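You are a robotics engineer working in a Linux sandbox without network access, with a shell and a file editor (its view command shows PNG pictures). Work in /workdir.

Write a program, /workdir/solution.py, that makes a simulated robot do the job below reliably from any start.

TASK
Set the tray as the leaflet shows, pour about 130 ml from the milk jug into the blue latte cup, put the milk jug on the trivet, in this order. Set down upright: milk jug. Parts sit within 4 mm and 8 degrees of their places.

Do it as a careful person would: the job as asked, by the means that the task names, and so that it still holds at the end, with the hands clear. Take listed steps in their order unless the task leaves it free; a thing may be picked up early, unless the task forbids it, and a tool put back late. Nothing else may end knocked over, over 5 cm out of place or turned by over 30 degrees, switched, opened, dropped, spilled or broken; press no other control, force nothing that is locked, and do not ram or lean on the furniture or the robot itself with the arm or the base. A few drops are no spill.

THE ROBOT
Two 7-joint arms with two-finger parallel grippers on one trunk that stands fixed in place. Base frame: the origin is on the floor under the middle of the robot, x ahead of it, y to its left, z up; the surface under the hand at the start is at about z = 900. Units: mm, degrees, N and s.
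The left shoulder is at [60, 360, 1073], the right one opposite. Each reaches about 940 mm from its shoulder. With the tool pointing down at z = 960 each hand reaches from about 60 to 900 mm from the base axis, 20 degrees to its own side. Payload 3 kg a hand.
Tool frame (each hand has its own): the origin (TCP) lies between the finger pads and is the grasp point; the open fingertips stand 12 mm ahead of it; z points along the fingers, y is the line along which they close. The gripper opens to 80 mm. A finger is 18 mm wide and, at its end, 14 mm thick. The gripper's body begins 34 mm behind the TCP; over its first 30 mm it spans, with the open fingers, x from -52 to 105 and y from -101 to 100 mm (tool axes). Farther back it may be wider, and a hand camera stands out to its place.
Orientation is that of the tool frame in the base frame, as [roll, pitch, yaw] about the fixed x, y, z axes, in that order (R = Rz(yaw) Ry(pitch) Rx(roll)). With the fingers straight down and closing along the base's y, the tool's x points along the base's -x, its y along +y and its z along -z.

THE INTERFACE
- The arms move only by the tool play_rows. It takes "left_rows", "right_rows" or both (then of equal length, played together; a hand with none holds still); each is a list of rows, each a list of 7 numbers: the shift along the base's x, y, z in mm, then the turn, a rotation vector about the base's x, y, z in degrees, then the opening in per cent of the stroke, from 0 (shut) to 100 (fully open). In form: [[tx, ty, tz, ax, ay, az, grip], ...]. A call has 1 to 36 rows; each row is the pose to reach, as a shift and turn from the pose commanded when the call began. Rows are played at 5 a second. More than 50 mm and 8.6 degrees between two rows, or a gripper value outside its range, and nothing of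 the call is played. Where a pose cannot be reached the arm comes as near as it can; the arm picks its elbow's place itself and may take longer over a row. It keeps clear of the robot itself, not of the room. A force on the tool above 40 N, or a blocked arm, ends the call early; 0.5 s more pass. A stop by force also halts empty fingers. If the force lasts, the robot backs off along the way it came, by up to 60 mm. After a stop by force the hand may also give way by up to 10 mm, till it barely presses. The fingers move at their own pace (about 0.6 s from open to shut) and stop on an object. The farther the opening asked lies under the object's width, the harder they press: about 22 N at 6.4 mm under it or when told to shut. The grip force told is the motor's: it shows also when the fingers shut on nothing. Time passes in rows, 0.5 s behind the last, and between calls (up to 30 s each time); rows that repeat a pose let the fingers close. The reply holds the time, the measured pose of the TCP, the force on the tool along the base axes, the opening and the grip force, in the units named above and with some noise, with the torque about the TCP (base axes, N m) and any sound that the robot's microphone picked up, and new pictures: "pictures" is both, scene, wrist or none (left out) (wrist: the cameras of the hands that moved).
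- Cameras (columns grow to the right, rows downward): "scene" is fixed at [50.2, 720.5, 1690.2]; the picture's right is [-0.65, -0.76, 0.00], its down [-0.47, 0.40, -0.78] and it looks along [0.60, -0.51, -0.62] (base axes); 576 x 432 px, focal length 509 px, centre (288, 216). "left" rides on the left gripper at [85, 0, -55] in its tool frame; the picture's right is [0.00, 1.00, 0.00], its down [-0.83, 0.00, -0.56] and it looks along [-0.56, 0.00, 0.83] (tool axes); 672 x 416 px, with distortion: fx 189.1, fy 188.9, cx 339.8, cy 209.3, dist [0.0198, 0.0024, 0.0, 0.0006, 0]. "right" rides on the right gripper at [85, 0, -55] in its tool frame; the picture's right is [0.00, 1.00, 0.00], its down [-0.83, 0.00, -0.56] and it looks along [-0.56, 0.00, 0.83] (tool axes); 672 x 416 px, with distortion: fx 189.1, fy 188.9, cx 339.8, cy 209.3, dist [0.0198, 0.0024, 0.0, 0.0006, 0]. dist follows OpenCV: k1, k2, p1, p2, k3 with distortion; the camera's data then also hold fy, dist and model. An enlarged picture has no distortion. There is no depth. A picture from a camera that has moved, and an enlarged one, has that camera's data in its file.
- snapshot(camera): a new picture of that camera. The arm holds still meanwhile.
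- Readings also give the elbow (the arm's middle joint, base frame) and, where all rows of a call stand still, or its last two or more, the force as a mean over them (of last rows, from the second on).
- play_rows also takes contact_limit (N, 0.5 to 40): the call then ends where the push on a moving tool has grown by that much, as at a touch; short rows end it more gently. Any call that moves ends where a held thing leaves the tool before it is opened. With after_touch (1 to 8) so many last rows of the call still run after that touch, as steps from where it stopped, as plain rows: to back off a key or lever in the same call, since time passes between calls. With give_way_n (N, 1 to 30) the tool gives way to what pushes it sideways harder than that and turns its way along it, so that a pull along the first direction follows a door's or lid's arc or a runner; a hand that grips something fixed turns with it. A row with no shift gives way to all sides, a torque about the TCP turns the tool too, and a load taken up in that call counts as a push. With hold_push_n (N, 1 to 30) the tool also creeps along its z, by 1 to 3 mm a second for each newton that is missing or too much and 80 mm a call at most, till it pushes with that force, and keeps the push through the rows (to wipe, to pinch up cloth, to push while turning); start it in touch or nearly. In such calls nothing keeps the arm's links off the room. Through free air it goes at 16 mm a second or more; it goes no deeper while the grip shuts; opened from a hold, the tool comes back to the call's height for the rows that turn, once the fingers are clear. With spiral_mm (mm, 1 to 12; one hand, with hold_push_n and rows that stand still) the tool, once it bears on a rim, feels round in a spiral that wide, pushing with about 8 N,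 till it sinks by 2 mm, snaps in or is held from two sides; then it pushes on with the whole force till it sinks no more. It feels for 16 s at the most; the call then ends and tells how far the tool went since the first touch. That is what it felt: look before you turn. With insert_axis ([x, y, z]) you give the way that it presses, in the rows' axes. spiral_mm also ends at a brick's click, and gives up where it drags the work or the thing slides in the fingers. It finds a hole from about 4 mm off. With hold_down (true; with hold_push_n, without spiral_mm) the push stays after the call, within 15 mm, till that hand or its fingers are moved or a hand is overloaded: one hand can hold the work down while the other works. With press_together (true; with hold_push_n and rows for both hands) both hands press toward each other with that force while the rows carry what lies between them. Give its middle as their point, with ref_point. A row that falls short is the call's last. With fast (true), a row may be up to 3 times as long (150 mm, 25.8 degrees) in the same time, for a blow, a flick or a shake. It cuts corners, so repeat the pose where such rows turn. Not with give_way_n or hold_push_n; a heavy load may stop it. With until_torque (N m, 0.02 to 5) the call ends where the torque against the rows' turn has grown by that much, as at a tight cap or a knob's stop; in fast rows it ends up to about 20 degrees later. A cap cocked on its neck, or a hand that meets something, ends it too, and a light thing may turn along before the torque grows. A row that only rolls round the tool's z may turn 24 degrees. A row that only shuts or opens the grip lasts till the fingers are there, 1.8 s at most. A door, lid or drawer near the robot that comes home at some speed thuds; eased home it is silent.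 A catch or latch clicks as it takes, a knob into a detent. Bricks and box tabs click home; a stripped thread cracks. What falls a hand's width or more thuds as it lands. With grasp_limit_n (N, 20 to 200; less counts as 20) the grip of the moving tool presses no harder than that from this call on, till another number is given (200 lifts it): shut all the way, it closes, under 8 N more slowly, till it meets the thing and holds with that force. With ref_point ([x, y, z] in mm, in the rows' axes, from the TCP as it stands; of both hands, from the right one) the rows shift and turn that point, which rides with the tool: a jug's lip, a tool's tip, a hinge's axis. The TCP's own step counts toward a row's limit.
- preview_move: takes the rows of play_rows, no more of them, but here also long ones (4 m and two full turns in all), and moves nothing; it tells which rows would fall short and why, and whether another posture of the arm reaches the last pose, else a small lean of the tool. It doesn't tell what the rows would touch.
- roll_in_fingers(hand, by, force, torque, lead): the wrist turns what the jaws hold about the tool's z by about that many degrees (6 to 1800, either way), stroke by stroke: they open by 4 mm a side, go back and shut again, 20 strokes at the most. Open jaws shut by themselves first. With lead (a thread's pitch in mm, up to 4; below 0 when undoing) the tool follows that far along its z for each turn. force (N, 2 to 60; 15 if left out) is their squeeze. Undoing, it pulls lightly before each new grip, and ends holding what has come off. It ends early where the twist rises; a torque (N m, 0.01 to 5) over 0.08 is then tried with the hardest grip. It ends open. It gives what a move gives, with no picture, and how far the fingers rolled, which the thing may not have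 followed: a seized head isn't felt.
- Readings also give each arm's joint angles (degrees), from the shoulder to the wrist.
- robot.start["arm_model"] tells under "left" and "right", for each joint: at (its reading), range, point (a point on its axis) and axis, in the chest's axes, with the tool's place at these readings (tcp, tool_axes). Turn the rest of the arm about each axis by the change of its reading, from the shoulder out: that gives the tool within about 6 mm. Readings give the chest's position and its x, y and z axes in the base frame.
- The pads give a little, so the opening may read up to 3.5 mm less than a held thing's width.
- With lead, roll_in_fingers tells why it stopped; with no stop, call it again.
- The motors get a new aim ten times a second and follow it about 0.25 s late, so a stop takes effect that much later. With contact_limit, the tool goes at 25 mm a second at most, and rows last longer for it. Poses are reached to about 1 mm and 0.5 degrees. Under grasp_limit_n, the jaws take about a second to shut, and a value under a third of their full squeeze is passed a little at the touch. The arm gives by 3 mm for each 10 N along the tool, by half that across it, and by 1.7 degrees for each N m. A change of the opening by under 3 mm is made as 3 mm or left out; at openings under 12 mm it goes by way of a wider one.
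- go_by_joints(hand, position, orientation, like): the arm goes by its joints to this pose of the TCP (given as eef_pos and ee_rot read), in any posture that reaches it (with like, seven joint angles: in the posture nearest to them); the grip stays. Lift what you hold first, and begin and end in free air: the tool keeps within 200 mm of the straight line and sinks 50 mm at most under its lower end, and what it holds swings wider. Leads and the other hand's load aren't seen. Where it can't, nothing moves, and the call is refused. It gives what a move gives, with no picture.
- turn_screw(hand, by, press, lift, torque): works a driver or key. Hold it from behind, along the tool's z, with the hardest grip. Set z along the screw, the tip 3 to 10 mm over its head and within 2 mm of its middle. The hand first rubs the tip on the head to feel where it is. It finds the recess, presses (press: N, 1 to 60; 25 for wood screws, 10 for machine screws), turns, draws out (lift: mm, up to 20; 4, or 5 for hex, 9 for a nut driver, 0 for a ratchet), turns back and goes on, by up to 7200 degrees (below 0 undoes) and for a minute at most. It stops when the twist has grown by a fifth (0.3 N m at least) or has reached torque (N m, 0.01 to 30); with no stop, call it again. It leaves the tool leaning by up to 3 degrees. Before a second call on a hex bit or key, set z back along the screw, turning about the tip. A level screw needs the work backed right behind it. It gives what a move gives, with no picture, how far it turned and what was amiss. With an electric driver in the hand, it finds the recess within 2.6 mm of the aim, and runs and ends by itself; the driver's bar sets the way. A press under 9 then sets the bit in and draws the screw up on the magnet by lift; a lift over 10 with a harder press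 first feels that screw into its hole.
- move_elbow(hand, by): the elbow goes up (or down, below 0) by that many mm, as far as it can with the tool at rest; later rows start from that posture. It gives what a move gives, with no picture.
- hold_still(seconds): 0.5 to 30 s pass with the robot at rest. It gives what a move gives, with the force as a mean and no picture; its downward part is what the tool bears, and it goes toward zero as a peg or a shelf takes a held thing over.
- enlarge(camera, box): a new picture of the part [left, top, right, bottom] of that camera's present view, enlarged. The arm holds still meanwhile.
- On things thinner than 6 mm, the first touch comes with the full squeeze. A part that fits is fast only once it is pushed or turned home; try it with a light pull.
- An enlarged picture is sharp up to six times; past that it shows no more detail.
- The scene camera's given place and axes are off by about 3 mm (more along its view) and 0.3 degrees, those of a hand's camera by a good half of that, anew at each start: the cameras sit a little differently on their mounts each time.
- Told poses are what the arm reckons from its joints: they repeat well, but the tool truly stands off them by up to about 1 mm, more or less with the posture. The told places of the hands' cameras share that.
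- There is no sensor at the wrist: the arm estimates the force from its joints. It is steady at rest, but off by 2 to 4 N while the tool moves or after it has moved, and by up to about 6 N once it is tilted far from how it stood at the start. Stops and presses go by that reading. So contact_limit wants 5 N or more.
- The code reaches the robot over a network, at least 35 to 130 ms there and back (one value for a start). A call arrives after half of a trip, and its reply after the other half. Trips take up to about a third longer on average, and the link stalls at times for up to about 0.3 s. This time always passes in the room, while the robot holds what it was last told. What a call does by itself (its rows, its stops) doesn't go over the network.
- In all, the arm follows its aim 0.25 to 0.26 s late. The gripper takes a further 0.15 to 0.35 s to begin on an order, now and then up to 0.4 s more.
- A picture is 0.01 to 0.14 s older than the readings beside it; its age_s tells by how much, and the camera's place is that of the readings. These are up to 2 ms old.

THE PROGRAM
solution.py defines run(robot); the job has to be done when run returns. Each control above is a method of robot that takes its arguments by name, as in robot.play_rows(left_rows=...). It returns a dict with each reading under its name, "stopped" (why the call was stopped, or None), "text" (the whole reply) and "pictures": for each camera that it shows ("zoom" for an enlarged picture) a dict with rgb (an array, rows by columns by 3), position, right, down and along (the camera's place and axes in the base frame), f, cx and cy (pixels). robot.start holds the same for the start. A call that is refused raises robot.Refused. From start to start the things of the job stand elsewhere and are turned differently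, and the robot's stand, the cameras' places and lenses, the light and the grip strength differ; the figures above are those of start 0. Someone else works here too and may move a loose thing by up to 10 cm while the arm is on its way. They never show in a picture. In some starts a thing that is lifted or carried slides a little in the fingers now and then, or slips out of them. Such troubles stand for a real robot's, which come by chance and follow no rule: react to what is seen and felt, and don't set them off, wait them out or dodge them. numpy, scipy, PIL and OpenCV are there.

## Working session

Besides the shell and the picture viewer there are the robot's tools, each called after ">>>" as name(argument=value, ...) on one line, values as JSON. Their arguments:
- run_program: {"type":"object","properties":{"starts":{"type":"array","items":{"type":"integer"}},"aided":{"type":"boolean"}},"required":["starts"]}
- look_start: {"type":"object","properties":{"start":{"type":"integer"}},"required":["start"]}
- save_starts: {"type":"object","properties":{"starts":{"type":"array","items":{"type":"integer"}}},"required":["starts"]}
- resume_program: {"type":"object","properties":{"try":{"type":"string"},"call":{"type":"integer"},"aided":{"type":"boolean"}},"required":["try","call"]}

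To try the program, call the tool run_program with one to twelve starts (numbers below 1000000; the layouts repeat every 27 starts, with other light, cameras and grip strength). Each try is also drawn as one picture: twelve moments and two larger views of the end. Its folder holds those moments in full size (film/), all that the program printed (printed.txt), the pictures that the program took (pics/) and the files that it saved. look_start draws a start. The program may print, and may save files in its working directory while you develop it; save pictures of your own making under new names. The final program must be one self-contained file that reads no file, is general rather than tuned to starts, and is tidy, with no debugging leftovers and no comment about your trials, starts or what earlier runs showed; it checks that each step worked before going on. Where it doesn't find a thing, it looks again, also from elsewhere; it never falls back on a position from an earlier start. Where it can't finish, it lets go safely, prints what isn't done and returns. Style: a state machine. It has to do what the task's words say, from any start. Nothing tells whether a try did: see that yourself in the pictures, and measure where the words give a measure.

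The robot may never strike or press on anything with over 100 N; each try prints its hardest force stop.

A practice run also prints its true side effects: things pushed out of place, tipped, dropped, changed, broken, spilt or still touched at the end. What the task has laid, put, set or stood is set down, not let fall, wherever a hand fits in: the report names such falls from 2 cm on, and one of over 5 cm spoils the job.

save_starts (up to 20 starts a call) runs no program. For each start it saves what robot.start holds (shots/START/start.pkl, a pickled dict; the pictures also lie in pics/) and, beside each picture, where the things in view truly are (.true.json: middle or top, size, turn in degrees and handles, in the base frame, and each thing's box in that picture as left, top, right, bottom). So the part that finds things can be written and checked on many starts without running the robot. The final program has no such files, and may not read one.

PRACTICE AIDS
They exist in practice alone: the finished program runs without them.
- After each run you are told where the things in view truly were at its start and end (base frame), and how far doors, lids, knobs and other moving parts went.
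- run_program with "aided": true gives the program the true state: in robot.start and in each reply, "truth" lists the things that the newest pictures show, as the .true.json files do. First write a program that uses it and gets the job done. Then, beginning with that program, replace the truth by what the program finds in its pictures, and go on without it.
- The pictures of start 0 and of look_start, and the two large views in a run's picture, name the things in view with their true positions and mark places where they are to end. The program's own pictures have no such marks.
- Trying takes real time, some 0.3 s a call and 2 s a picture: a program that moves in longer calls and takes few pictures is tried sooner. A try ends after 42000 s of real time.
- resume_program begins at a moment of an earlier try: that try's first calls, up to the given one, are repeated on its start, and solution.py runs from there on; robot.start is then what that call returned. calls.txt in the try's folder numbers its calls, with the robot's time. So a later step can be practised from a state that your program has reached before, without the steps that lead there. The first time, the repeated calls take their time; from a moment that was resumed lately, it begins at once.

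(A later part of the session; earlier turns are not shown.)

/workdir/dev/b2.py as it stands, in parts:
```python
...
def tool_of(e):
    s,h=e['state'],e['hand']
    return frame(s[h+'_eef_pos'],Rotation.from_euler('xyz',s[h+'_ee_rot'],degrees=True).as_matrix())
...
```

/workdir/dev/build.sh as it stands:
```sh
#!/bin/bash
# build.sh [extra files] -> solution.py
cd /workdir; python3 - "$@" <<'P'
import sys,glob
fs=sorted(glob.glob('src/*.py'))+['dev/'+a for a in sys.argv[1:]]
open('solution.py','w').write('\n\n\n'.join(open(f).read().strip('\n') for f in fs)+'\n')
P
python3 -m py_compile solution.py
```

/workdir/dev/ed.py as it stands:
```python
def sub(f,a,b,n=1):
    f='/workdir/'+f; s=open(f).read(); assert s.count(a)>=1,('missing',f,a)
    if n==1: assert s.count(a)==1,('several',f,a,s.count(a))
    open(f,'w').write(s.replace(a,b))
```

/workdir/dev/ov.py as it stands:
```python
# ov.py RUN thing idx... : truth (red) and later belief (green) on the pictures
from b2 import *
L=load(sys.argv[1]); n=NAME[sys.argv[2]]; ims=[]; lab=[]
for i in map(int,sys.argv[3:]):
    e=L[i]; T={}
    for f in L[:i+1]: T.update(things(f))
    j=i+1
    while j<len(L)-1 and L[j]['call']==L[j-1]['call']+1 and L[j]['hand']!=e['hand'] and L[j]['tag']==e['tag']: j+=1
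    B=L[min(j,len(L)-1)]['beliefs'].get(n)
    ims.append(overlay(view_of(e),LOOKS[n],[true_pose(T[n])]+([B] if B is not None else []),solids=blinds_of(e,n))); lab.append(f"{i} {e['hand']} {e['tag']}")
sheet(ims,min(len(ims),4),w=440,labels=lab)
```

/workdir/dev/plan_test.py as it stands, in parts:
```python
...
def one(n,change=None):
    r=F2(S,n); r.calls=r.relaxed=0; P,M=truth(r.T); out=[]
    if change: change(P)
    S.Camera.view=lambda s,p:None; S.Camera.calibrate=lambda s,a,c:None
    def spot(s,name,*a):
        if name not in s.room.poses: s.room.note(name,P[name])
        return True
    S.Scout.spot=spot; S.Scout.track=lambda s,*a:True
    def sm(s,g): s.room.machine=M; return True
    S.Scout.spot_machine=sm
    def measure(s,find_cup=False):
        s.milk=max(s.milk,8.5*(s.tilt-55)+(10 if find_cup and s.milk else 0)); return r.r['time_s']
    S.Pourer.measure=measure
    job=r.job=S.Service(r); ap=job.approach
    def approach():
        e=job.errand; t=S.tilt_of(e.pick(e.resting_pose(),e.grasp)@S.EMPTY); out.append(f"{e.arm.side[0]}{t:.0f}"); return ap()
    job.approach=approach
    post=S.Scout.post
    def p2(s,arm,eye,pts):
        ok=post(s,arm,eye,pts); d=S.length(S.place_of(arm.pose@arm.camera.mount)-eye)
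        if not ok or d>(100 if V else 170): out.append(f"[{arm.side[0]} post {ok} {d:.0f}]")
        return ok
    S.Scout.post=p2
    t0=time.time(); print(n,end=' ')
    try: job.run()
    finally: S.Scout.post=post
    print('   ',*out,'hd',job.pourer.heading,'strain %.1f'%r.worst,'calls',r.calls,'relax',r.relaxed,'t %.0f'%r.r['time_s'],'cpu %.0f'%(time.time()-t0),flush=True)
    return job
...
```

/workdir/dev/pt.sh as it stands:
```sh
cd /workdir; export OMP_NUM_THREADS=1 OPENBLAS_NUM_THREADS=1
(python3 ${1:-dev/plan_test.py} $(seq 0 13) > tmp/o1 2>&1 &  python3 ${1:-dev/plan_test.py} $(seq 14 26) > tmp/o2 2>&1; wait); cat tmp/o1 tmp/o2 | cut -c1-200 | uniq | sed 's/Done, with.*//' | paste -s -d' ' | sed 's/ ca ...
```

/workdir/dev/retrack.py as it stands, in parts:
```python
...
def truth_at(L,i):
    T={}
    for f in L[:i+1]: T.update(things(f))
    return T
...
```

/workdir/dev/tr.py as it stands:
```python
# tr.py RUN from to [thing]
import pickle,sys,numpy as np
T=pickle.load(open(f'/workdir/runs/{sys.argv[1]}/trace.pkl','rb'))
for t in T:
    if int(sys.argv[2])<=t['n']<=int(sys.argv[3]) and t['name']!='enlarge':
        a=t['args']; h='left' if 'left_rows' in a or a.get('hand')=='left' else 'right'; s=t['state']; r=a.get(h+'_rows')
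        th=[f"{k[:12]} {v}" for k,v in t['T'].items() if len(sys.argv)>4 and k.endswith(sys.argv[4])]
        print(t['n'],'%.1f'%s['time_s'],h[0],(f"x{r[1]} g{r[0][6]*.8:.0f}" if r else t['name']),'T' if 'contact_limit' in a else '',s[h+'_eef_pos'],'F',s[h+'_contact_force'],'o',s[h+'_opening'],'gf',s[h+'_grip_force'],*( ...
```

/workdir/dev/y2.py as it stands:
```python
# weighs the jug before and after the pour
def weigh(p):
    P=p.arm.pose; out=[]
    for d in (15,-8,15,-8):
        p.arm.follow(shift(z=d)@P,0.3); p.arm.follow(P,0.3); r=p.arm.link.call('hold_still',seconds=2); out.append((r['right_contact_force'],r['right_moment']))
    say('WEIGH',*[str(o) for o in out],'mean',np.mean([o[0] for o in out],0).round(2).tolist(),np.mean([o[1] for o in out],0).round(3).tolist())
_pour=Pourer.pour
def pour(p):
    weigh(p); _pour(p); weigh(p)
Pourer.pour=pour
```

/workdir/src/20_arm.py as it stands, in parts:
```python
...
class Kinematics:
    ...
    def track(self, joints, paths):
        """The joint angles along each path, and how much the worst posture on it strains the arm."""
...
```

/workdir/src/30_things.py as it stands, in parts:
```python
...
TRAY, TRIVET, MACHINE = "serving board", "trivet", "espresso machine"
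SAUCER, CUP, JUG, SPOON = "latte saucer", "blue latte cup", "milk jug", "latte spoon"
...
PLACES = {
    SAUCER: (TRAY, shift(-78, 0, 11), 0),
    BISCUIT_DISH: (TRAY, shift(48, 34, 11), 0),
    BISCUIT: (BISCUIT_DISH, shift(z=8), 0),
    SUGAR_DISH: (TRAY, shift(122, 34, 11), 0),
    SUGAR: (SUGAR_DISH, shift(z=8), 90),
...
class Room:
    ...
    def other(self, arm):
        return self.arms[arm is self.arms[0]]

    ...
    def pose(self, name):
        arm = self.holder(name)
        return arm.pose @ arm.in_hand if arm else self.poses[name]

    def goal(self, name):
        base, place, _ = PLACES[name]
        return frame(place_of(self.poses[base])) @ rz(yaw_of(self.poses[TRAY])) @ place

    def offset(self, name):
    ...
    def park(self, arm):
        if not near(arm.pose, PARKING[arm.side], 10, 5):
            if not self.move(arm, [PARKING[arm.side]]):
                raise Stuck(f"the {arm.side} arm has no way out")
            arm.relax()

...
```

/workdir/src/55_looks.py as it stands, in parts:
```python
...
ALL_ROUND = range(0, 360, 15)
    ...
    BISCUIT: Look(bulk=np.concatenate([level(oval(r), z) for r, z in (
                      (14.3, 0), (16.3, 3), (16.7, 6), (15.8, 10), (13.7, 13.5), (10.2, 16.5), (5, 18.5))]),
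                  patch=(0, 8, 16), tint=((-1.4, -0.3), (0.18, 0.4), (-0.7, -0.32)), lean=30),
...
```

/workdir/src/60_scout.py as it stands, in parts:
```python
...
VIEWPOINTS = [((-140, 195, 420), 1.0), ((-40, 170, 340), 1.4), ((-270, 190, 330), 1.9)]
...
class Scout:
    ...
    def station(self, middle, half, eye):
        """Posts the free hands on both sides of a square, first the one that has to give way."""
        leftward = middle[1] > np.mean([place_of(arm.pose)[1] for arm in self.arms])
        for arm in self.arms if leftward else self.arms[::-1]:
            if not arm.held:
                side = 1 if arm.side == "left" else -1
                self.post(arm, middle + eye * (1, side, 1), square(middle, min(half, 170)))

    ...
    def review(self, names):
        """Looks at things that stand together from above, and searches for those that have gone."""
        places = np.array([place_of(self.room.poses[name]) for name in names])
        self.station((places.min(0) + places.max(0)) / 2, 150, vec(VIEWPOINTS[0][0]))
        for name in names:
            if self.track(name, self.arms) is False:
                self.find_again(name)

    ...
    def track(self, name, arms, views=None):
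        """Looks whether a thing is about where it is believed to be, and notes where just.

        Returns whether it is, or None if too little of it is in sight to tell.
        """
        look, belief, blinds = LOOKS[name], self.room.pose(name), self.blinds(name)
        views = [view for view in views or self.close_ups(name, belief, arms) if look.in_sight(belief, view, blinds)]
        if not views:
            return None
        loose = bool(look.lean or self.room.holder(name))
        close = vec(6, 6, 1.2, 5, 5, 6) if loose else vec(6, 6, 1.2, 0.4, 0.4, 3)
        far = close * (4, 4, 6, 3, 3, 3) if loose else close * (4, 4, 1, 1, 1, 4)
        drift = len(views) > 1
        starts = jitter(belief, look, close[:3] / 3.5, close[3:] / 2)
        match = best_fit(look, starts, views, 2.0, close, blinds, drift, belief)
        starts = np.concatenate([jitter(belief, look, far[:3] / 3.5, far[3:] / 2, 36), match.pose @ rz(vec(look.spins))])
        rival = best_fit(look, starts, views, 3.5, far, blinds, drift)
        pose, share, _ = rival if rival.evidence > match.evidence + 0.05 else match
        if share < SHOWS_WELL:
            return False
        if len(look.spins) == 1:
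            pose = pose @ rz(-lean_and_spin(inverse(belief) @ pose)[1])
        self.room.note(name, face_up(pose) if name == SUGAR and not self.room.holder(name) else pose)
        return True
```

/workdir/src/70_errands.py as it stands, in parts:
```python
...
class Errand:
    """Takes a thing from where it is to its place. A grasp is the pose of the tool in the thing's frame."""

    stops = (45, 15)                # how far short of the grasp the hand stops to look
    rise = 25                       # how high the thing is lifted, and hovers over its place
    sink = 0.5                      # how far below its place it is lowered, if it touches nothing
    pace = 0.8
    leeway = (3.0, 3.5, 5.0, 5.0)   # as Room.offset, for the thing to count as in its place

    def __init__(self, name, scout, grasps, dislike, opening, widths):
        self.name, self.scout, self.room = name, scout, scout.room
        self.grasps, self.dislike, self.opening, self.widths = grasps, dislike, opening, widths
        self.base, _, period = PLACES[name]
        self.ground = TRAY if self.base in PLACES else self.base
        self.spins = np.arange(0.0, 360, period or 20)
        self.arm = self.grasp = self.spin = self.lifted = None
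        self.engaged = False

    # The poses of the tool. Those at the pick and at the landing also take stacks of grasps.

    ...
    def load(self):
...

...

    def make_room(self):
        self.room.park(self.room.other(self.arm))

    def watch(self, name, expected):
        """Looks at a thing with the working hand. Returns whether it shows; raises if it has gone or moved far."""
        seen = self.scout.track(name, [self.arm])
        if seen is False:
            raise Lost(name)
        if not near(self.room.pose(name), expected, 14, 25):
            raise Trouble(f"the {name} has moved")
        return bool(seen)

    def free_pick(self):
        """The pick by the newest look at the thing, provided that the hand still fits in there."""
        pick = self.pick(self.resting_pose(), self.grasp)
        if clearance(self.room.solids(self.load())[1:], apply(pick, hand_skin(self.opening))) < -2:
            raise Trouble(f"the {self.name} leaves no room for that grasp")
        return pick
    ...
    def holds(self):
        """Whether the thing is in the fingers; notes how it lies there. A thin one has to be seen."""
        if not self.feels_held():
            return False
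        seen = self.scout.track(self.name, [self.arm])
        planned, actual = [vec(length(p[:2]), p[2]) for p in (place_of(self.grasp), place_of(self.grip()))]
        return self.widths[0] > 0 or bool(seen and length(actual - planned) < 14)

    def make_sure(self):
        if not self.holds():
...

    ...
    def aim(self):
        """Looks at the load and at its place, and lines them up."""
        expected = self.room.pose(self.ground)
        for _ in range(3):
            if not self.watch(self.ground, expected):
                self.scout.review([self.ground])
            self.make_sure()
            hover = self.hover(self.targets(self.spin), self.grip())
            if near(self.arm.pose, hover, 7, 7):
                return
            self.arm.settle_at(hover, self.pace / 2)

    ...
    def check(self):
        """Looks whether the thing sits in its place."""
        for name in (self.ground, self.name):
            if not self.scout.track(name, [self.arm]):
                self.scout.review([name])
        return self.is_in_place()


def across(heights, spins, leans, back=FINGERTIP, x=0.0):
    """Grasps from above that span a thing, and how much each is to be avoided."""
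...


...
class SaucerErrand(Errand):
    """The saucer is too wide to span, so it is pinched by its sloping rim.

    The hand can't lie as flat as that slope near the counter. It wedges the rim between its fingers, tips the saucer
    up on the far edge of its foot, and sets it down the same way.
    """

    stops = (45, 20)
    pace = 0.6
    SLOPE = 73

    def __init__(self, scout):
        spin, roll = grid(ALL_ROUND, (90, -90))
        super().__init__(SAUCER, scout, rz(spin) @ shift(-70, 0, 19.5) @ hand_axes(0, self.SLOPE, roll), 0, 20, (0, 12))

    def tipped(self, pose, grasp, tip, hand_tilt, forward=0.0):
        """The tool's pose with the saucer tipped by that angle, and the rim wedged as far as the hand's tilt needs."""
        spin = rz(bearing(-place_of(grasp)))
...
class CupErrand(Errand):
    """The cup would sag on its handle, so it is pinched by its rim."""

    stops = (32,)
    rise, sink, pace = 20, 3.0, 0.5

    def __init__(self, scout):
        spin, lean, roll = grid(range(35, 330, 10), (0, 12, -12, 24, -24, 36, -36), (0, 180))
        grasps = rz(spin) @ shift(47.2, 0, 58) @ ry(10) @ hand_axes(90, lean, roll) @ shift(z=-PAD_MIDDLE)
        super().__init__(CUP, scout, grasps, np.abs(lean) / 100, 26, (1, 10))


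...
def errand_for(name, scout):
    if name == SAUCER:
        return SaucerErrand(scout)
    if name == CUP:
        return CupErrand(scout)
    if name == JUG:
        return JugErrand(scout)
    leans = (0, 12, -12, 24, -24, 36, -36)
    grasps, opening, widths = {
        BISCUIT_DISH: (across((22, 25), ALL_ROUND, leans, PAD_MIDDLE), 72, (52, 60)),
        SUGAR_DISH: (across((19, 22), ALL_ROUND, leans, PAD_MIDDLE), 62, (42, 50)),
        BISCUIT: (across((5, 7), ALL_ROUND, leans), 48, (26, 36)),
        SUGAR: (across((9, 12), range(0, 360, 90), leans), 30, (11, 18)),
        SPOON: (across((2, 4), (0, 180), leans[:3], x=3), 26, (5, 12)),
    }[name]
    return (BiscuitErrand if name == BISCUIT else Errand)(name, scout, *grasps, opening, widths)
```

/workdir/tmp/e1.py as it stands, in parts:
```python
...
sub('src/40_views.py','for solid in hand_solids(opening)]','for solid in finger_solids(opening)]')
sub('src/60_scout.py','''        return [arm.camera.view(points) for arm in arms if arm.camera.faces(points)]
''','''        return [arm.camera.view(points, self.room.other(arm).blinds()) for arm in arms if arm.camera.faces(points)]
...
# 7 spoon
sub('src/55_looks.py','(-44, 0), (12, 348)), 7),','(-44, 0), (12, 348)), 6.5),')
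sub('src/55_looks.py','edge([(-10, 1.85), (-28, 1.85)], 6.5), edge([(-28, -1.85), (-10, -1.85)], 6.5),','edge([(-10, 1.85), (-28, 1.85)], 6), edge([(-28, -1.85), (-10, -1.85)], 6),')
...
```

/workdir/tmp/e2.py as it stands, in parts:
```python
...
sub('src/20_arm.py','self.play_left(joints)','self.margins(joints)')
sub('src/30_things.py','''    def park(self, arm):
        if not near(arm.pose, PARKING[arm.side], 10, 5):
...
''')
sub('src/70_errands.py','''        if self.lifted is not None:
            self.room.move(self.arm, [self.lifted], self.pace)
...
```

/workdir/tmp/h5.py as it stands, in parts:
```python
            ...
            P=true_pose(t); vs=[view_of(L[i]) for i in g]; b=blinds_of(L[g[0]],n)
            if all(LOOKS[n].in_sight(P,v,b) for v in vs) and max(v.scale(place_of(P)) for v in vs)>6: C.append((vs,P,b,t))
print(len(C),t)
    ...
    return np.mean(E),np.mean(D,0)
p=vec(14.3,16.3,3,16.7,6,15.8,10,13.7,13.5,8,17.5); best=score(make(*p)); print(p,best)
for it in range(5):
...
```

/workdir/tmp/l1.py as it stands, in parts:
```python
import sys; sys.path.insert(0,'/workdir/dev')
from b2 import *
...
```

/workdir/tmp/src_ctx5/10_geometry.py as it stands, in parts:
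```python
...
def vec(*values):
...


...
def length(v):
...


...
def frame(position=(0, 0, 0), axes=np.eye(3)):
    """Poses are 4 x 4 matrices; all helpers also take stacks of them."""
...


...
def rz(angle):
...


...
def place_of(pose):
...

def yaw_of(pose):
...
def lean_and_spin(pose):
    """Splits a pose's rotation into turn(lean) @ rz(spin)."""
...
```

```bash
cd /workdir; export OMP_NUM_THREADS=1 OPENBLAS_NUM_THREADS=1; sed -i 's/for v in vs)>6/for v in vs)>2.5/; s/p=vec(14.3,16.3,3,16.7,6,15.8,10,13.7,13.5,8,17.5)/p=vec(13.5,16.5,2.6,16.3,6.8,15.6,10,13.7,13.5,8,17.5)/' tmp/h5.py; python3 tmp/h5.py; python3 dev/ov.py 017_start0 biscuit 66 67 68 69 71 73 75 114
```

```text
12 {'name': 'almond biscuit', 'centre': [625.0, 25.0, 929.0], 'size': [33.0, 33.0, 19.0], 'yaw': -75.0, 'tilt': 0, 'foot_top_z': [919.0, 938.0]}
[13.5 16.5  2.6 16.3  6.8 15.6 10.  13.7 13.5  8.  17.5] (np.float64(0.512234542988108), array([-0. ,  0.4, -0.1]))
[14.3 16.5  2.6 16.3  7.6 15.6 10.  13.7 13.5  8.  17.5] (np.float64(0.5209014937990761), array([-0.03,  0.42, -0.21]))
[14.3 16.5  2.6 16.3  7.6 15.6 10.  13.7 13.5  8.  17.5] (np.float64(0.5209014937990761), array([-0.03,  0.42, -0.21]))
[14.3 16.5  2.6 16.3  7.6 15.6 10.  13.7 13.5  8.  17.5] (np.float64(0.5209014937990761), array([-0.03,  0.42, -0.21]))
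[14.3 16.5  2.6 16.3  8.  15.4 10.  13.7 13.5  8.  17.5] (np.float64(0.5255205318252915), array([-0.02,  0.42, -0.22]))
[14.3 16.5  2.6 16.3  8.  15.4 10.  13.7 13.5  8.  17.5] (np.float64(0.5255205318252915), array([-0.02,  0.42, -0.22]))
(np.float64(0.46527364699952295), array([-0.14,  0.43, -0.34]))
```

View /workdir/tmp/a.png

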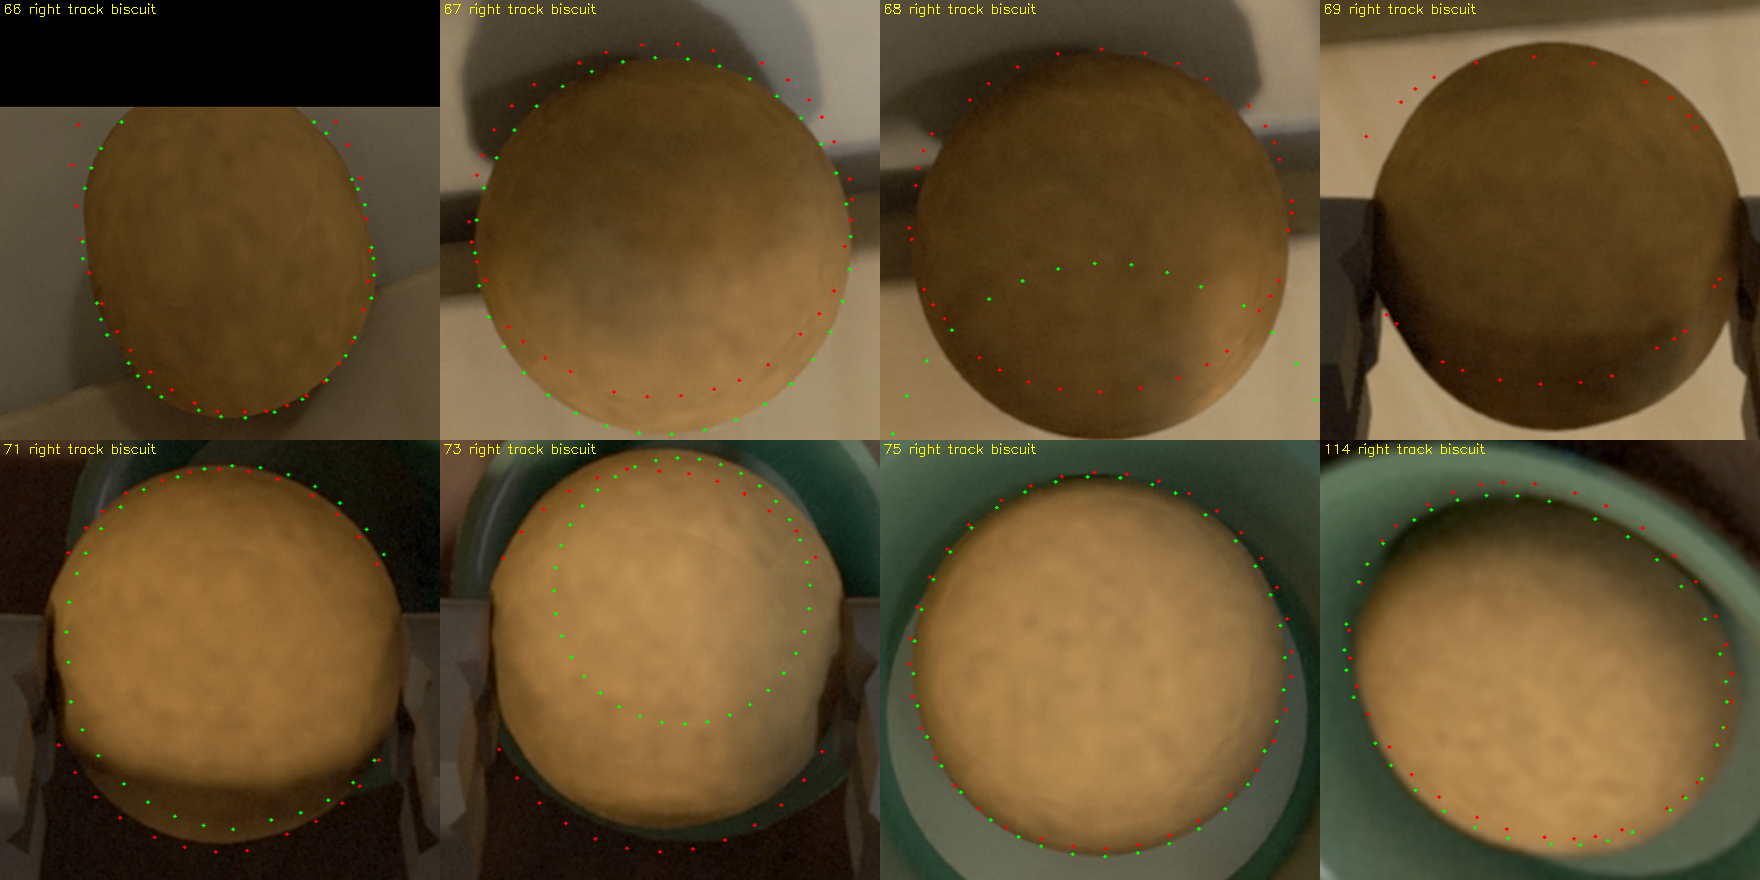

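```bash
cd /workdir; export OMP_NUM_THREADS=1 OPENBLAS_NUM_THREADS=1; cat > tmp/e3.py <<'P'
import sys; sys.path.insert(0,'/workdir/dev')
from ed import sub
sub('src/55_looks.py','(14.3, 0), (16.3, 3), (16.7, 6), (15.8, 10), (13.7, 13.5), (10.2, 16.5), (5, 18.5))','(14.3, 0), (16.5, 2.6), (16.3, 7.8), (13.7, 13.5), (8, 17.5), (2, 19))')
sub('src/60_scout.py','''        close = vec(6, 6, 1.2, 5, 5, 6) if loose else vec(6, 6, 1.2, 0.4, 0.4, 3)
''','''        sway = 5 if loose and look.bulk is None else 0.4
        close = vec(6, 6, 1.2, sway, sway, 6 if loose else 3)
''')
sub('src/70_errands.py','across((5, 7), ALL_ROUND, leans), 48','across((6, 8), ALL_ROUND, leans), 48')
P
python3 tmp/e3.py; for r in 017_start0 017_start18 017_start5; do echo $r; grep "saucer\|placed\| cup" runs/$r/dev.txt | grep -v "search\|recover\|approach cup\|carry\|check\|biscuit\|lump" | cut -c1-150 | head -32; done
```

```text
017_start0
 16   15.1   #11 spot cup True 0.64* 0.18! 0.07! | 0.70* err [0.9 1.1 1.8] tilt 0.2/0 yaw 0.0 cpu 1.6
 34   30.4   #27 spot saucer True 0.75* 0.19! 0.18! 0.18! | 0.74* err [-0.1 -0.1  1.4] tilt 0.1/0 cpu 2.5
 72   89.3 approach saucer right o 80.0 q [-11 -49   1 131   1  98 -10]
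 74   92.7   #50 track saucer r True 0.74/0.40/0.74/0.39 moved 0.7 err [0.2 0.1 0.8] tilt 0.7/0 
 76   94.8   #51 track saucer r True 0.73/0.40/0.73/0.41 moved 0.2 err [ 0.3 -0.1  0.7] tilt 0.5/0 
 79   97.0   #52 track saucer r True 0.67/0.34/0.67/0.34 moved 0.6 err [0.4 0.2 0.3] tilt 0.8/0 
 79   97.0 take saucer right o 20.1 q [ -4  26   4 102  29  56 -18]
 85  106.6   #53 track saucer r True 0.75/0.32/0.62/0.25 moved 0.6 err [ 0.1 -3.3  2.3] tilt 27.5/27 held o=0.8
 86  112.3 set_down saucer right o 0.8 q [ 11  39  24  84  41  64 -18]
 88  112.3   #55 track saucer r True 0.74/0.31/0.76/0.35 moved 0.5 err [ 0.9 -2.5  1.9] tilt 22.3/22 held o=0.8
 97  126.5   #57 track saucer r True 0.71/0.42/0.71/0.42 moved 1.0 err [0.3 0.4 0.9] tilt 0.4/0 
 97  126.5   placed saucer True [0.8 0.8 0.  0.4] TRUE [ 0.9 -1.  -0.5] yaw 0.0 tilt 0
119  154.5   placed green True [0.4 0.  0.  1.7] TRUE [ 0.3 -0.4  0. ] yaw 0.0 tilt 0
166  209.3   placed blue True [0.6 0.  0.  1.4] TRUE [-0.6 -0.6 -0.5] yaw 0.0 tilt 0
209  258.6   placed spoon True [2.4 0.2 1.9 0.1] TRUE [ 0.9 -1.8  0. ] yaw 2.0 tilt 0
211  263.6   #100 track cup r True 0.61/0.29/0.62/0.29 moved 1.1 err [0.4 0.9 1.2] tilt 0.4/0 yaw -1.6 
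213  265.9   #101 track cup r True 0.74/0.37/0.74/0.37 moved 0.7 err [-0.1  0.6  0.6] tilt 0.3/0 yaw -0.3 
213  265.9 take cup right o 26.2 q [ 26  47  17  66 -39  57 -88]
219  273.0   #102 track cup r True 0.74/0.30/0.75/0.30 moved 1.6 err [-0.2  0.2  0.8] tilt 0.5/1 yaw -0.3 held o=4.9
221  284.9 set_down cup right o 4.6 q [ 30  33  26  87 -43  70 -48]
223  284.9   #104 track cup r True 0.73/0.33/0.74/0.35 moved 5.1 err [-1.4 -0.2  2.4] tilt 3.8/4 yaw -0.3 held o=4.6
230  292.4   #106 track cup r True 0.73/0.38/0.74/0.39 moved 2.3 err [-0.7  0.2  0.9] tilt 0.1/0 yaw -0.5 
230  292.4   placed cup True [2.3 0.1 0.5 0.1] TRUE [ 1.6 -2.3  0. ] yaw 1.0 tilt 0
236  299.0   #110 track saucer lr True 0.81/0.35/0.80/0.34 moved 0.5 err [0.6 1.3 1.2] tilt 0.3/0 
248  299.0   #122 track cup lr True 0.76/0.48/0.76/0.48 moved 0.2 err [0.1 1.  1.5] tilt 0.2/0 yaw -0.3 
248  299.0   placed saucer True [0.5 1.2 0.  0.3] TRUE [ 0.9 -1.  -0.5] yaw 0.0 tilt 0
248  299.0   placed green True [0.3 0.5 0.  0.7] TRUE [ 0.3 -0.4  0. ] yaw 0.0 tilt 0
248  299.0   placed blue True [1.3 0.6 0.  1. ] TRUE [-0.6 -0.6 -0.5] yaw 0.0 tilt 0
248  299.0   placed spoon True [1.9 0.2 1.9 0. ] TRUE [ 0.9 -1.8  0. ] yaw 2.0 tilt 0
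248  299.0   placed cup True [2.1 0.2 0.6 0.2] TRUE [ 1.6 -2.3  0. ] yaw 1.0 tilt 0
277  349.2   #130 track cup l True 0.74/0.46/0.74/0.46 moved 1.1 err [0.7 0.1 1.3] tilt 0.1/0 yaw -0.9 
281  361.6   #132 track cup l True 0.67/0.35/0.68/0.35 moved 0.1 err [0.5 0.  1.2] tilt 0.1/0 yaw -0.3 
017_start18
 16   13.1   #11 spot cup True 0.66* | 0.68* err [-1.2  0.2  0.3] tilt 0.2/0 yaw -0.3 cpu 0.7
 34   27.7   #27 spot saucer True 0.77* 0.22! 0.14! 0.12! | 0.74* err [-1.6  0.4  0.4] tilt 0.1/0 cpu 1.7
 72   86.5 approach saucer right o 79.9 q [-10 -49   1 131   0  98  -9]
 74   90.2   #50 track saucer r True 0.76/0.37/0.75/0.37 moved 1.4 err [-1.  -0.8 -0.1] tilt 0.6/0 
 76   92.2   #51 track saucer r True 0.75/0.42/0.75/0.42 moved 0.6 err [-0.6 -0.8 -0.3] tilt 0.1/0 
 79   94.5   #52 track saucer r True 0.74/0.41/0.74/0.41 moved 0.7 err [ 0.1 -0.8 -0. ] tilt 0.2/0 
 79   94.5 take saucer right o 20.4 q [  5  20  36 116 -50  51  17]
 85  104.3   #53 track saucer r True 0.64/0.25/0.66/0.26 moved 1.6 err [-2.4  0.8  1.6] tilt 27.6/27 held o=0.7
 86  109.8 set_down saucer right o 0.7 q [ 30  38  38  93 -92  44   8]
 88  109.8   #55 track saucer r True 0.69/0.29/0.73/0.32 moved 0.6 err [-1.9 -2.3  1.9] tilt 22.1/22 held o=0.7
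 97  124.0   #57 track saucer r True 0.68/0.40/0.68/0.40 moved 1.3 err [ 0.4 -1.1 -0.1] tilt 0.2/0 
 97  124.0   placed saucer True [1.2 0.5 0.  0.2] TRUE [-1.   0.8 -0.5] yaw 0.0 tilt 0
140  187.4   placed green True [1.2 0.3 0.  1.1] TRUE [ 1.2 -0.7  0. ] yaw 0.0 tilt 0
251  344.1   placed blue True [0.8 0.5 0.  1.3] TRUE [ 0.3  0.8 -0.5] yaw 0.0 tilt 0
398  540.4   #198 track saucer lr True 0.51/0.23/0.52/0.24 moved 0.4 err [-0.7 -2.9  0.3] tilt 0.3/0 
401  540.4   placed saucer True [0.9 0.5 0.  0.3] TRUE [-1.   0.8 -0.5] yaw 0.0 tilt 0
401  540.4   placed green True [0.8 0.1 0.  1.4] TRUE [ 1.2 -0.7  0. ] yaw 0.0 tilt 0
401  540.4   placed blue True [0.9 0.3 0.  0.7] TRUE [ 0.3  0.8 -0.5] yaw 0.0 tilt 0
017_start5
 16   16.1   #11 spot cup True 0.67* 0.19! 0.05! | 0.69* err [1.4 0.6 0.8] tilt 0.1/0 yaw 0.1 cpu 1.2
 34   29.0   #27 spot saucer True 0.78* 0.16! 0.16! 0.16! | 0.76* err [1.9 0.1 0.5] tilt 0.3/0 cpu 2.4
 71   85.1 approach saucer right o 80.0 q [-10 -49   0 131   1  98 -10]
 73   89.0   #49 track saucer r True 0.75/0.36/0.75/0.36 moved 1.7 err [0.6 1.1 0. ] tilt 0.1/0 
 75   90.8   #50 track saucer r True 0.75/0.43/0.75/0.42 moved 0.9 err [0.8 0.7 0.8] tilt 0.5/0 
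 78   93.0   #51 track saucer r True 0.74/0.41/0.74/0.40 moved 0.5 err [0.4 0.5 0.6] tilt 0.5/0 
 78   93.0 take saucer right o 20.2 q [ 12  30  30 100 -50  54   8]
 83  101.9   #52 track saucer r True 0.62/0.23/0.67/0.27 moved 1.3 err [-1.4  0.6  1.7] tilt 27.5/27 held o=1.0
 84  106.8 set_down saucer right o 1.0 q [ 42  51  29  67 -82  54   1]
 86  106.8   #54 track saucer r True 0.68/0.27/0.72/0.30 moved 1.6 err [-3.4 -0.2  2.7] tilt 21.7/22 held o=1.0
 94  120.1   #56 track saucer r True 0.60/0.29/0.69/0.37 moved 4.9 err [0.2 0.1 0.9] tilt 5.3/5 
 94  120.1   placed saucer False [1.7 3.3 0.  5.3] TRUE [ 0.  -2.   2.5] yaw 0.0 tilt 5
 94  120.1 SETBACK the latte saucer doesn't sit right
 94  120.1 approach saucer right o 24.0 q [ 38  53  38  66 -65  60 -11]
 96  124.0   #57 track saucer r True 0.68/0.36/0.68/0.35 moved 0.3 err [-0.1 -0.   0.9] tilt 5.0/5 
 99  126.2   #58 track saucer r True 0.68/0.35/0.68/0.34 moved 0.2 err [-0.   0.1  0.7] tilt 5.2/5 
 99  126.2 take saucer right o 20.0 q [ 39  58  38  59 -60  62 -17]
102  129.7   TRUTH MOVED saucer [598.0, 340.0, 924.0] [599.0, 340.0, 921.0] yaw 161.0 162.0 tilt 0
105  136.3   #59 track saucer r True 0.70/0.28/0.72/0.31 moved 2.6 err [-4.8 -1.2  4.7] tilt 27.7/27 held o=0.8
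106  137.8 set_down saucer right o 0.8 q [ 43  51  28  67 -81  54   1]
108  137.8   #61 track saucer r True 0.65/0.25/0.70/0.30 moved 1.3 err [-5.7 -1.3  4.4] tilt 22.9/23 held o=0.8
116  151.3   #63 track saucer r True 0.71/0.42/0.72/0.42 moved 0.7 err [ 0.  -0.2  0.9] tilt 0.4/0 
116  151.3   placed saucer True [0.5 0.3 0.  0.4] TRUE [-1.   0.6 -0.5] yaw 0.0 tilt 0
139  181.0   placed green True [0.8 0.3 0.  1. ] TRUE [-0.6 -0.2  0. ] yaw 0.0 tilt 0
263  323.2   placed blue True [0.2 0.3 0.  1.3] TRUE [-0.6  0.1 -0.5] yaw 0.0 tilt 0
412  509.2   #214 track saucer lr True 0.73/0.45/0.73/0.45 moved 0.7 err [ 1.5 -0.7  0.7] tilt 0.4/0 
415  509.2   placed saucer True [1.3 0.5 0.  0.4] TRUE [-1.   0.6 -0.5] yaw 0.0 tilt 0
415  509.2   placed green True [1.5 0.2 0.  0.5] TRUE [-0.6 -0.2  0. ] yaw 0.0 tilt 0
415  509.2   placed blue True [0.7 0.4 0.  1.1] TRUE [-0.6  0.1 -0.5] yaw 0.0 tilt 0
```

```bash
cd /workdir; export OMP_NUM_THREADS=1 OPENBLAS_NUM_THREADS=1; python3 dev/tr.py 017_start0 213 231 "cup" | cut -c1-200; python3 - <<'P'
import sys; sys.path.insert(0,'/workdir/dev')
from retrack import *
L=load('017_start0')
for i in (102,104,105,106):
    e=L[i]; T=truth_at(L,i); print(i,e['call'],T[CUP]['centre'],T[CUP]['tilt'],T[SAUCER]['centre'],'belief saucer',place_of(e['beliefs'][SAUCER]),'cup',place_of(e['beliefs'][CUP]),lean_and_spin(e['beliefs'][CUP])[0],'tool',place_of(tool_of(e)),tool_of(e)[:3,2])
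P
grep -n -B1 -A12 "set_down cup" runs/016_start0/dev.txt | cut -c1-150 | head -20
```

```text
214 267.3 r x1 g26  [740.0, 83.3, 990.4] F [-0.3, -0.2, 0.8] o 26.2 gf 0.1 blue latte c ([776.0, 134.0, 932.0], 110.0, 0) 
215 268.0 r x1 g26  [738.6, 83.7, 990.7] F [-0.7, -0.3, 0.4] o 26.2 gf 0.2 blue latte c ([776.0, 134.0, 932.0], 110.0, 0) 
216 269.9 r x3 g26 T [753.0, 80.1, 961.3] F [-0.8, -1.1, 1.3] o 26.2 gf 0.0 blue latte c ([776.0, 134.0, 932.0], 110.0, 0) 
217 271.6 r x4 g0  [753.0, 79.9, 961.4] F [-0.1, -0.7, 1.1] o 4.9 gf 22.2 blue latte c ([775.0, 134.0, 933.0], 111.0, 1) 
218 273.0 r x4 g0  [752.4, 79.8, 981.3] F [0.6, -1.0, -3.7] o 4.9 gf 22.5 blue latte c ([774.0, 133.0, 952.0], 111.0, 0) 
220 279.5 r x24 g0  [548.8, -18.4, 1301.6] F [0.6, -1.0, -1.8] o 4.9 gf 22.0 blue latte c ([575.0, 33.0, 1272.0], 105.0, 0) 
221 284.9 r x24 g0  [556.9, 128.7, 1000.9] F [-0.5, -0.2, -3.4] o 4.6 gf 21.5 blue latte c ([600.0, 166.0, 968.0], 86.0, 4) 
224 287.8 r x3 g0  [556.1, 129.2, 991.2] F [-0.7, -0.1, -2.7] o 4.6 gf 21.7 blue latte c ([598.0, 170.0, 961.0], 88.0, 1) 
225 288.6 r x1 g0  [558.2, 128.7, 989.6] F [-0.8, 0.1, -2.9] o 4.6 gf 22.0 blue latte c ([600.0, 169.0, 959.0], 88.0, 1) 
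226 289.9 r x2 g0 T [557.2, 129.1, 982.4] F [-1.0, 0.5, -1.4] o 4.6 gf 22.0 blue latte c ([599.0, 170.0, 952.0], 88.0, 1) row 2 (right hand): the force on the tool changed by as much as was asked; the
227 291.3 r x3 g20  [557.3, 129.2, 982.4] F [-0.7, 0.5, 0.5] o 19.6 gf 0.1 blue latte c ([600.0, 170.0, 951.0], 88.0, 0) 
228 292.4 r x3 g20  [546.4, 135.6, 1011.0] F [1.0, 0.8, -0.2] o 19.6 gf 0.0 blue latte c ([600.0, 170.0, 951.0], 88.0, 0) 
231 296.9 r x10 g20  [439.6, -59.1, 1274.1] F [-0.9, 0.6, 1.0] o 19.6 gf 0.0 blue latte c ([600.0, 170.0, 951.0], 88.0, 0) 
102 219 [774.0, 133.0, 952.0] 1 [597.0, 151.0, 921.0] belief saucer [596.63 151.47 912.02] cup [781.25 117.94 919.95] [ 0.07 -0.06  0.  ] tool [752.4  79.8 981.3] [ 0.42 -0.11 -0.9 ]
104 223 [600.0, 166.0, 968.0] 4 [597.0, 151.0, 921.0] belief saucer [596.78 151.38 911.49] cup [597.12 151.31 939.58] [ 0.02 -0.16  0.  ] tool [ 556.9  128.7 1000.9] [ 0.34 -0.27 -0.9 ]
105 229 [600.0, 170.0, 951.0] 0 [597.0, 151.0, 921.0] belief saucer [596.78 151.38 911.49] cup [596.78 151.38 919.49] [0. 0. 0.] tool [ 546.4  135.6 1011. ] [ 0.34 -0.21 -0.92]
106 230 [600.0, 170.0, 951.0] 0 [597.0, 151.0, 921.0] belief saucer [596.55 151.6  911.23] cup [596.54 151.6  919.23] [-0.02 -0.02  0.  ] tool [ 546.4  135.6 1011. ] [ 0.34 -0.21 -0.92]
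107-196  237.0 carry cup right o 5.9 q [  18   49   24   67  -41   49 -105]
108:197  241.6 set_down cup right o 5.9 q [ 34  33  21  84 -39  72 -47]
109-198  241.6   #95 track tray r True 0.79/0.79 moved 0.9 err [-1.1  0.3 -0.9] tilt 0.2/0 yaw 0.1 
110-199  241.6   #96 track cup r True 0.77/0.78 moved 1.2 err [-7.8  1.2  0.1] tilt 0.2/0 yaw 26.0 held o=5.9
111-202  247.4   stopped: stopped in row 2 (right hand): the force on the tool changed by as much as was asked; the commanded pose now lies on the row
112-204  250.1 check cup right o 19.8 q [ 38  36  21  78 -37  79 -41]
113-205  250.1   #97 track tray r True 0.80/0.80 moved 0.6 err [-1.   0.5 -1.5] tilt 0.3/0 yaw 0.0 
114-206  250.1   #98 track cup r True 0.74/0.75 moved 0.7 err [-9.7  2.5  0.6] tilt 0.2/0 yaw 30.9 
115-206  250.1   placed cup True [0.7 0.4 4.8 0.2] TRUE [-0.3 -0.5  0. ] yaw -26.0 tilt 0
116-206  250.1 inspect inspection
117-210  256.8   #100 track tray lr True 0.75/0.75 moved 1.1 err [-0.5  0.5 -0.5] tilt 0.1/0 yaw 0.0 
118-212  256.8   #102 track saucer lr True 0.76/0.77 moved 1.1 err [0.3 0.5 1.7] tilt 0.3/0 
119-214  256.8   #104 track green lr True 0.72/0.72 moved 0.4 err [0.4 1.6 0.3] tilt 0.5/0 
120-216  256.8   #106 track biscuit lr True 0.76/0.78 moved 1.6 err [ 0.5  1.3 -0.8] tilt 1.5/0 
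```

```bash
cd /workdir; export OMP_NUM_THREADS=1 OPENBLAS_NUM_THREADS=1; cat > tmp/e4.py <<'P'
import sys; sys.path.insert(0,'/workdir/dev')
from ed import sub
f='src/70_errands.py'
sub(f,'''    pace = 0.8
    leeway''','''    pace = 0.8
    is_bulky = False                # whether it takes both cameras to tell how the thing lies in the hand
    leeway''')
sub(f,'''        self.engaged = False

    # The poses''','''        self.engaged = self.helped = False

    # The poses''')
sub(f,'''    def make_room(self):
        self.room.park(self.room.other(self.arm))

    def watch(self, name, expected):
        """Looks at a thing with the working hand. Returns whether it shows; raises if it has gone or moved far."""
        seen = self.scout.track(name, [self.arm])
''','''    def make_room(self):
        self.helped = False
        self.room.park(self.room.other(self.arm))

    def call_helper(self):
        """Brings up the other hand, so that its camera looks on."""
        if not self.helped:
            self.helped = True
            self.scout.station(place_of(self.room.goal(self.name)), 150, vec(VIEWPOINTS[0][0]))

    def look_at(self, name):
        return self.scout.track(name, self.room.arms if self.helped else [self.arm])

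    def watch(self, name, expected):
        """Returns whether a thing shows; raises if it has gone or moved far."""
        seen = self.look_at(name)
''')
sub(f,'''        seen = self.scout.track(self.name, [self.arm])
        planned''','''        seen = self.look_at(self.name)
        planned''')
sub(f,'''        expected = self.room.pose(self.ground)
        for _ in range(3):
            if not self.watch(self.ground, expected):
                self.scout.review([self.ground])
            self.make_sure()
''','''        expected = {name: self.room.pose(name) for name in (self.ground, self.base)}
        if self.is_bulky:
            self.call_helper()
        for _ in range(3):
            if not any([self.watch(name, pose) for name, pose in expected.items()]) and not self.helped:
                self.call_helper()
                continue
            self.make_sure()
''')
sub(f,'''            if not self.scout.track(name, [self.arm]):
                self.scout.review([name])''','''            if not self.look_at(name):
                self.scout.review([name])''')
sub(f,'''    stops = (45, 20)
    pace = 0.6
''','''    stops = (45, 20)
    pace, is_bulky = 0.6, True
''')
sub(f,'''    rise, sink, pace = 20, 3.0, 0.5

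''','''    rise, sink, pace, is_bulky = 20, 3.0, 0.5, True

''')
sub('src/30_things.py','''        base, place, _ = PLACES[name]
        return frame(place_of(self.poses[base])) @ rz(yaw_of(self.poses[TRAY])) @ place
''','''        """A thing's place. Where its base sits a hair off its own, that is halfway between the two."""
        base, place, _ = PLACES[name]
        spot = place_of(self.poses[base])
        if base in PLACES and length(place_of(self.goal(base)) - spot) < 3.5:
            spot = (spot + place_of(self.goal(base))) / 2
        return frame(spot) @ rz(yaw_of(self.poses[TRAY])) @ place
''')
P
python3 tmp/e4.py; bash dev/build.sh; time bash dev/pt.sh
```

```text
0 Traceback (most recent call last): File "/workdir/dev/plan_test.py", line 75, in <module> for n in sys.argv[1:]: one(int(n)) ~~~^^^^^^^^ File "/workdir/dev/plan_test.py", line 69, in one try: job.run() ~~~~~~~^^ File "/workdir/solution.py", line 1809, in run state = state() File "/workdir/solution.py", line 1833, in survey sel
real	0m0.414s
user	0m0.732s
sys	0m0.075s
```

```bash
cd /workdir; export OMP_NUM_THREADS=1 OPENBLAS_NUM_THREADS=1; sed -i 's/S.Camera.view=lambda s,p:None/S.Camera.view=lambda s,*p:None/' dev/plan_test.py; time bash dev/pt.sh
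```

```text
0 r26 r0 r4 r0 r0 r0 r26 r0 r88 hd -20.0 strain 0.3
1 r26 r0 r0 l0 l0 l0 l26 l0 r88 hd -10.0 strain 0.3
2 r26 r0 r12 l0 l0 r0 r37 r0 r88 hd -5.0 strain 0.3
3 r26 r10 r9 r30 l0 l0 r26 r0 r88 hd -5.0 strain 0.1
4 r26 r0 r0 r0 l0 l0 r26 r0 r88 hd -10.0 strain 0.7
5 l26 r12 r12 r31 l0 l0 l26 l0 r88 hd -15.0 strain 0.4
6 r26 l0 r0 r28 r0 r0 r37 r0 r88 hd -15.0 strain 0.2
7 r26 r0 r6 r0 r0 r0 r26 r0 r88 hd -20.0 strain 0.3
8 r26 r0 r0 r0 r15 r0 l26 l0 r88 hd -15.0 strain 0.2
9 r26 r0 r0 r0 r0 r0 r26 r0 r88 hd -15.0 strain 0.2
10 r26 r4 r0 r36 l0 r0 l26 l0 r88 hd -15.0 strain 0.2
11 r26 r0 r1 r9 r0 l0 r37 r0 r88 hd -10.0 strain 0.2
12 r26 r0 r0 r0 r0 r0 l16 l0 r88 hd -15.0 strain 0.4
13 r17 r9 r0 r0 l0 r0 l26 r0 r88 hd -10.0 strain 0.4
14 r26 r12 r12 r5 l0 l0 l26 l0 r88 hd -10.0 strain 0.6
15 r26 r22 r12 r0 r0 r0 r26 r0 r88 hd -15.0 strain 0.2
16 l26 r8 l12 l0 l12 r0 l26 l0 r88 hd -15.0 strain 0.9
17 r26 r0 l6 r0 r0 l0 l26 l0 r88 hd -15.0 strain 0.5
18 r26 r0 r0 l0 r0 l0 l37 r0 r88 hd -10.0 strain 0.3
19 r26 r0 r0 l0 r16 l0 r37 r0 r88 hd -10.0 strain 0.2
20 r26 r0 r6 r0 r0 l0 l26 l0 r88 hd -15.0 strain 0.1
21 l26 r0 r2 r8 l0 l0 l26 r0 r88 hd -10.0 strain 0.6
22 r26 l0 r0 r0 l0 l0 r37 r0 r88 hd -10.0 strain 0.3
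23 r26 r0 r0 r0 r0 l0 l26 l0 r88 hd -15.0 strain 0.2
24 r26 r0 r0 r0 l0 l0 r26 r0 r88 hd -10.0 strain 0.6
25 r26 r19 r0 r0 r0 l0 l26 r0 r88 hd -10.0 strain 0.4
26 r26 r0 r0 l40 l0 l0 l37 l0 r88 hd -15.0 strain 0.3

real	2m47.310s
user	5m11.244s
sys	0m7.945s
```

```bash
cd /workdir; bash dev/build.sh y0.py y2.py
```

```text
(no output)
```

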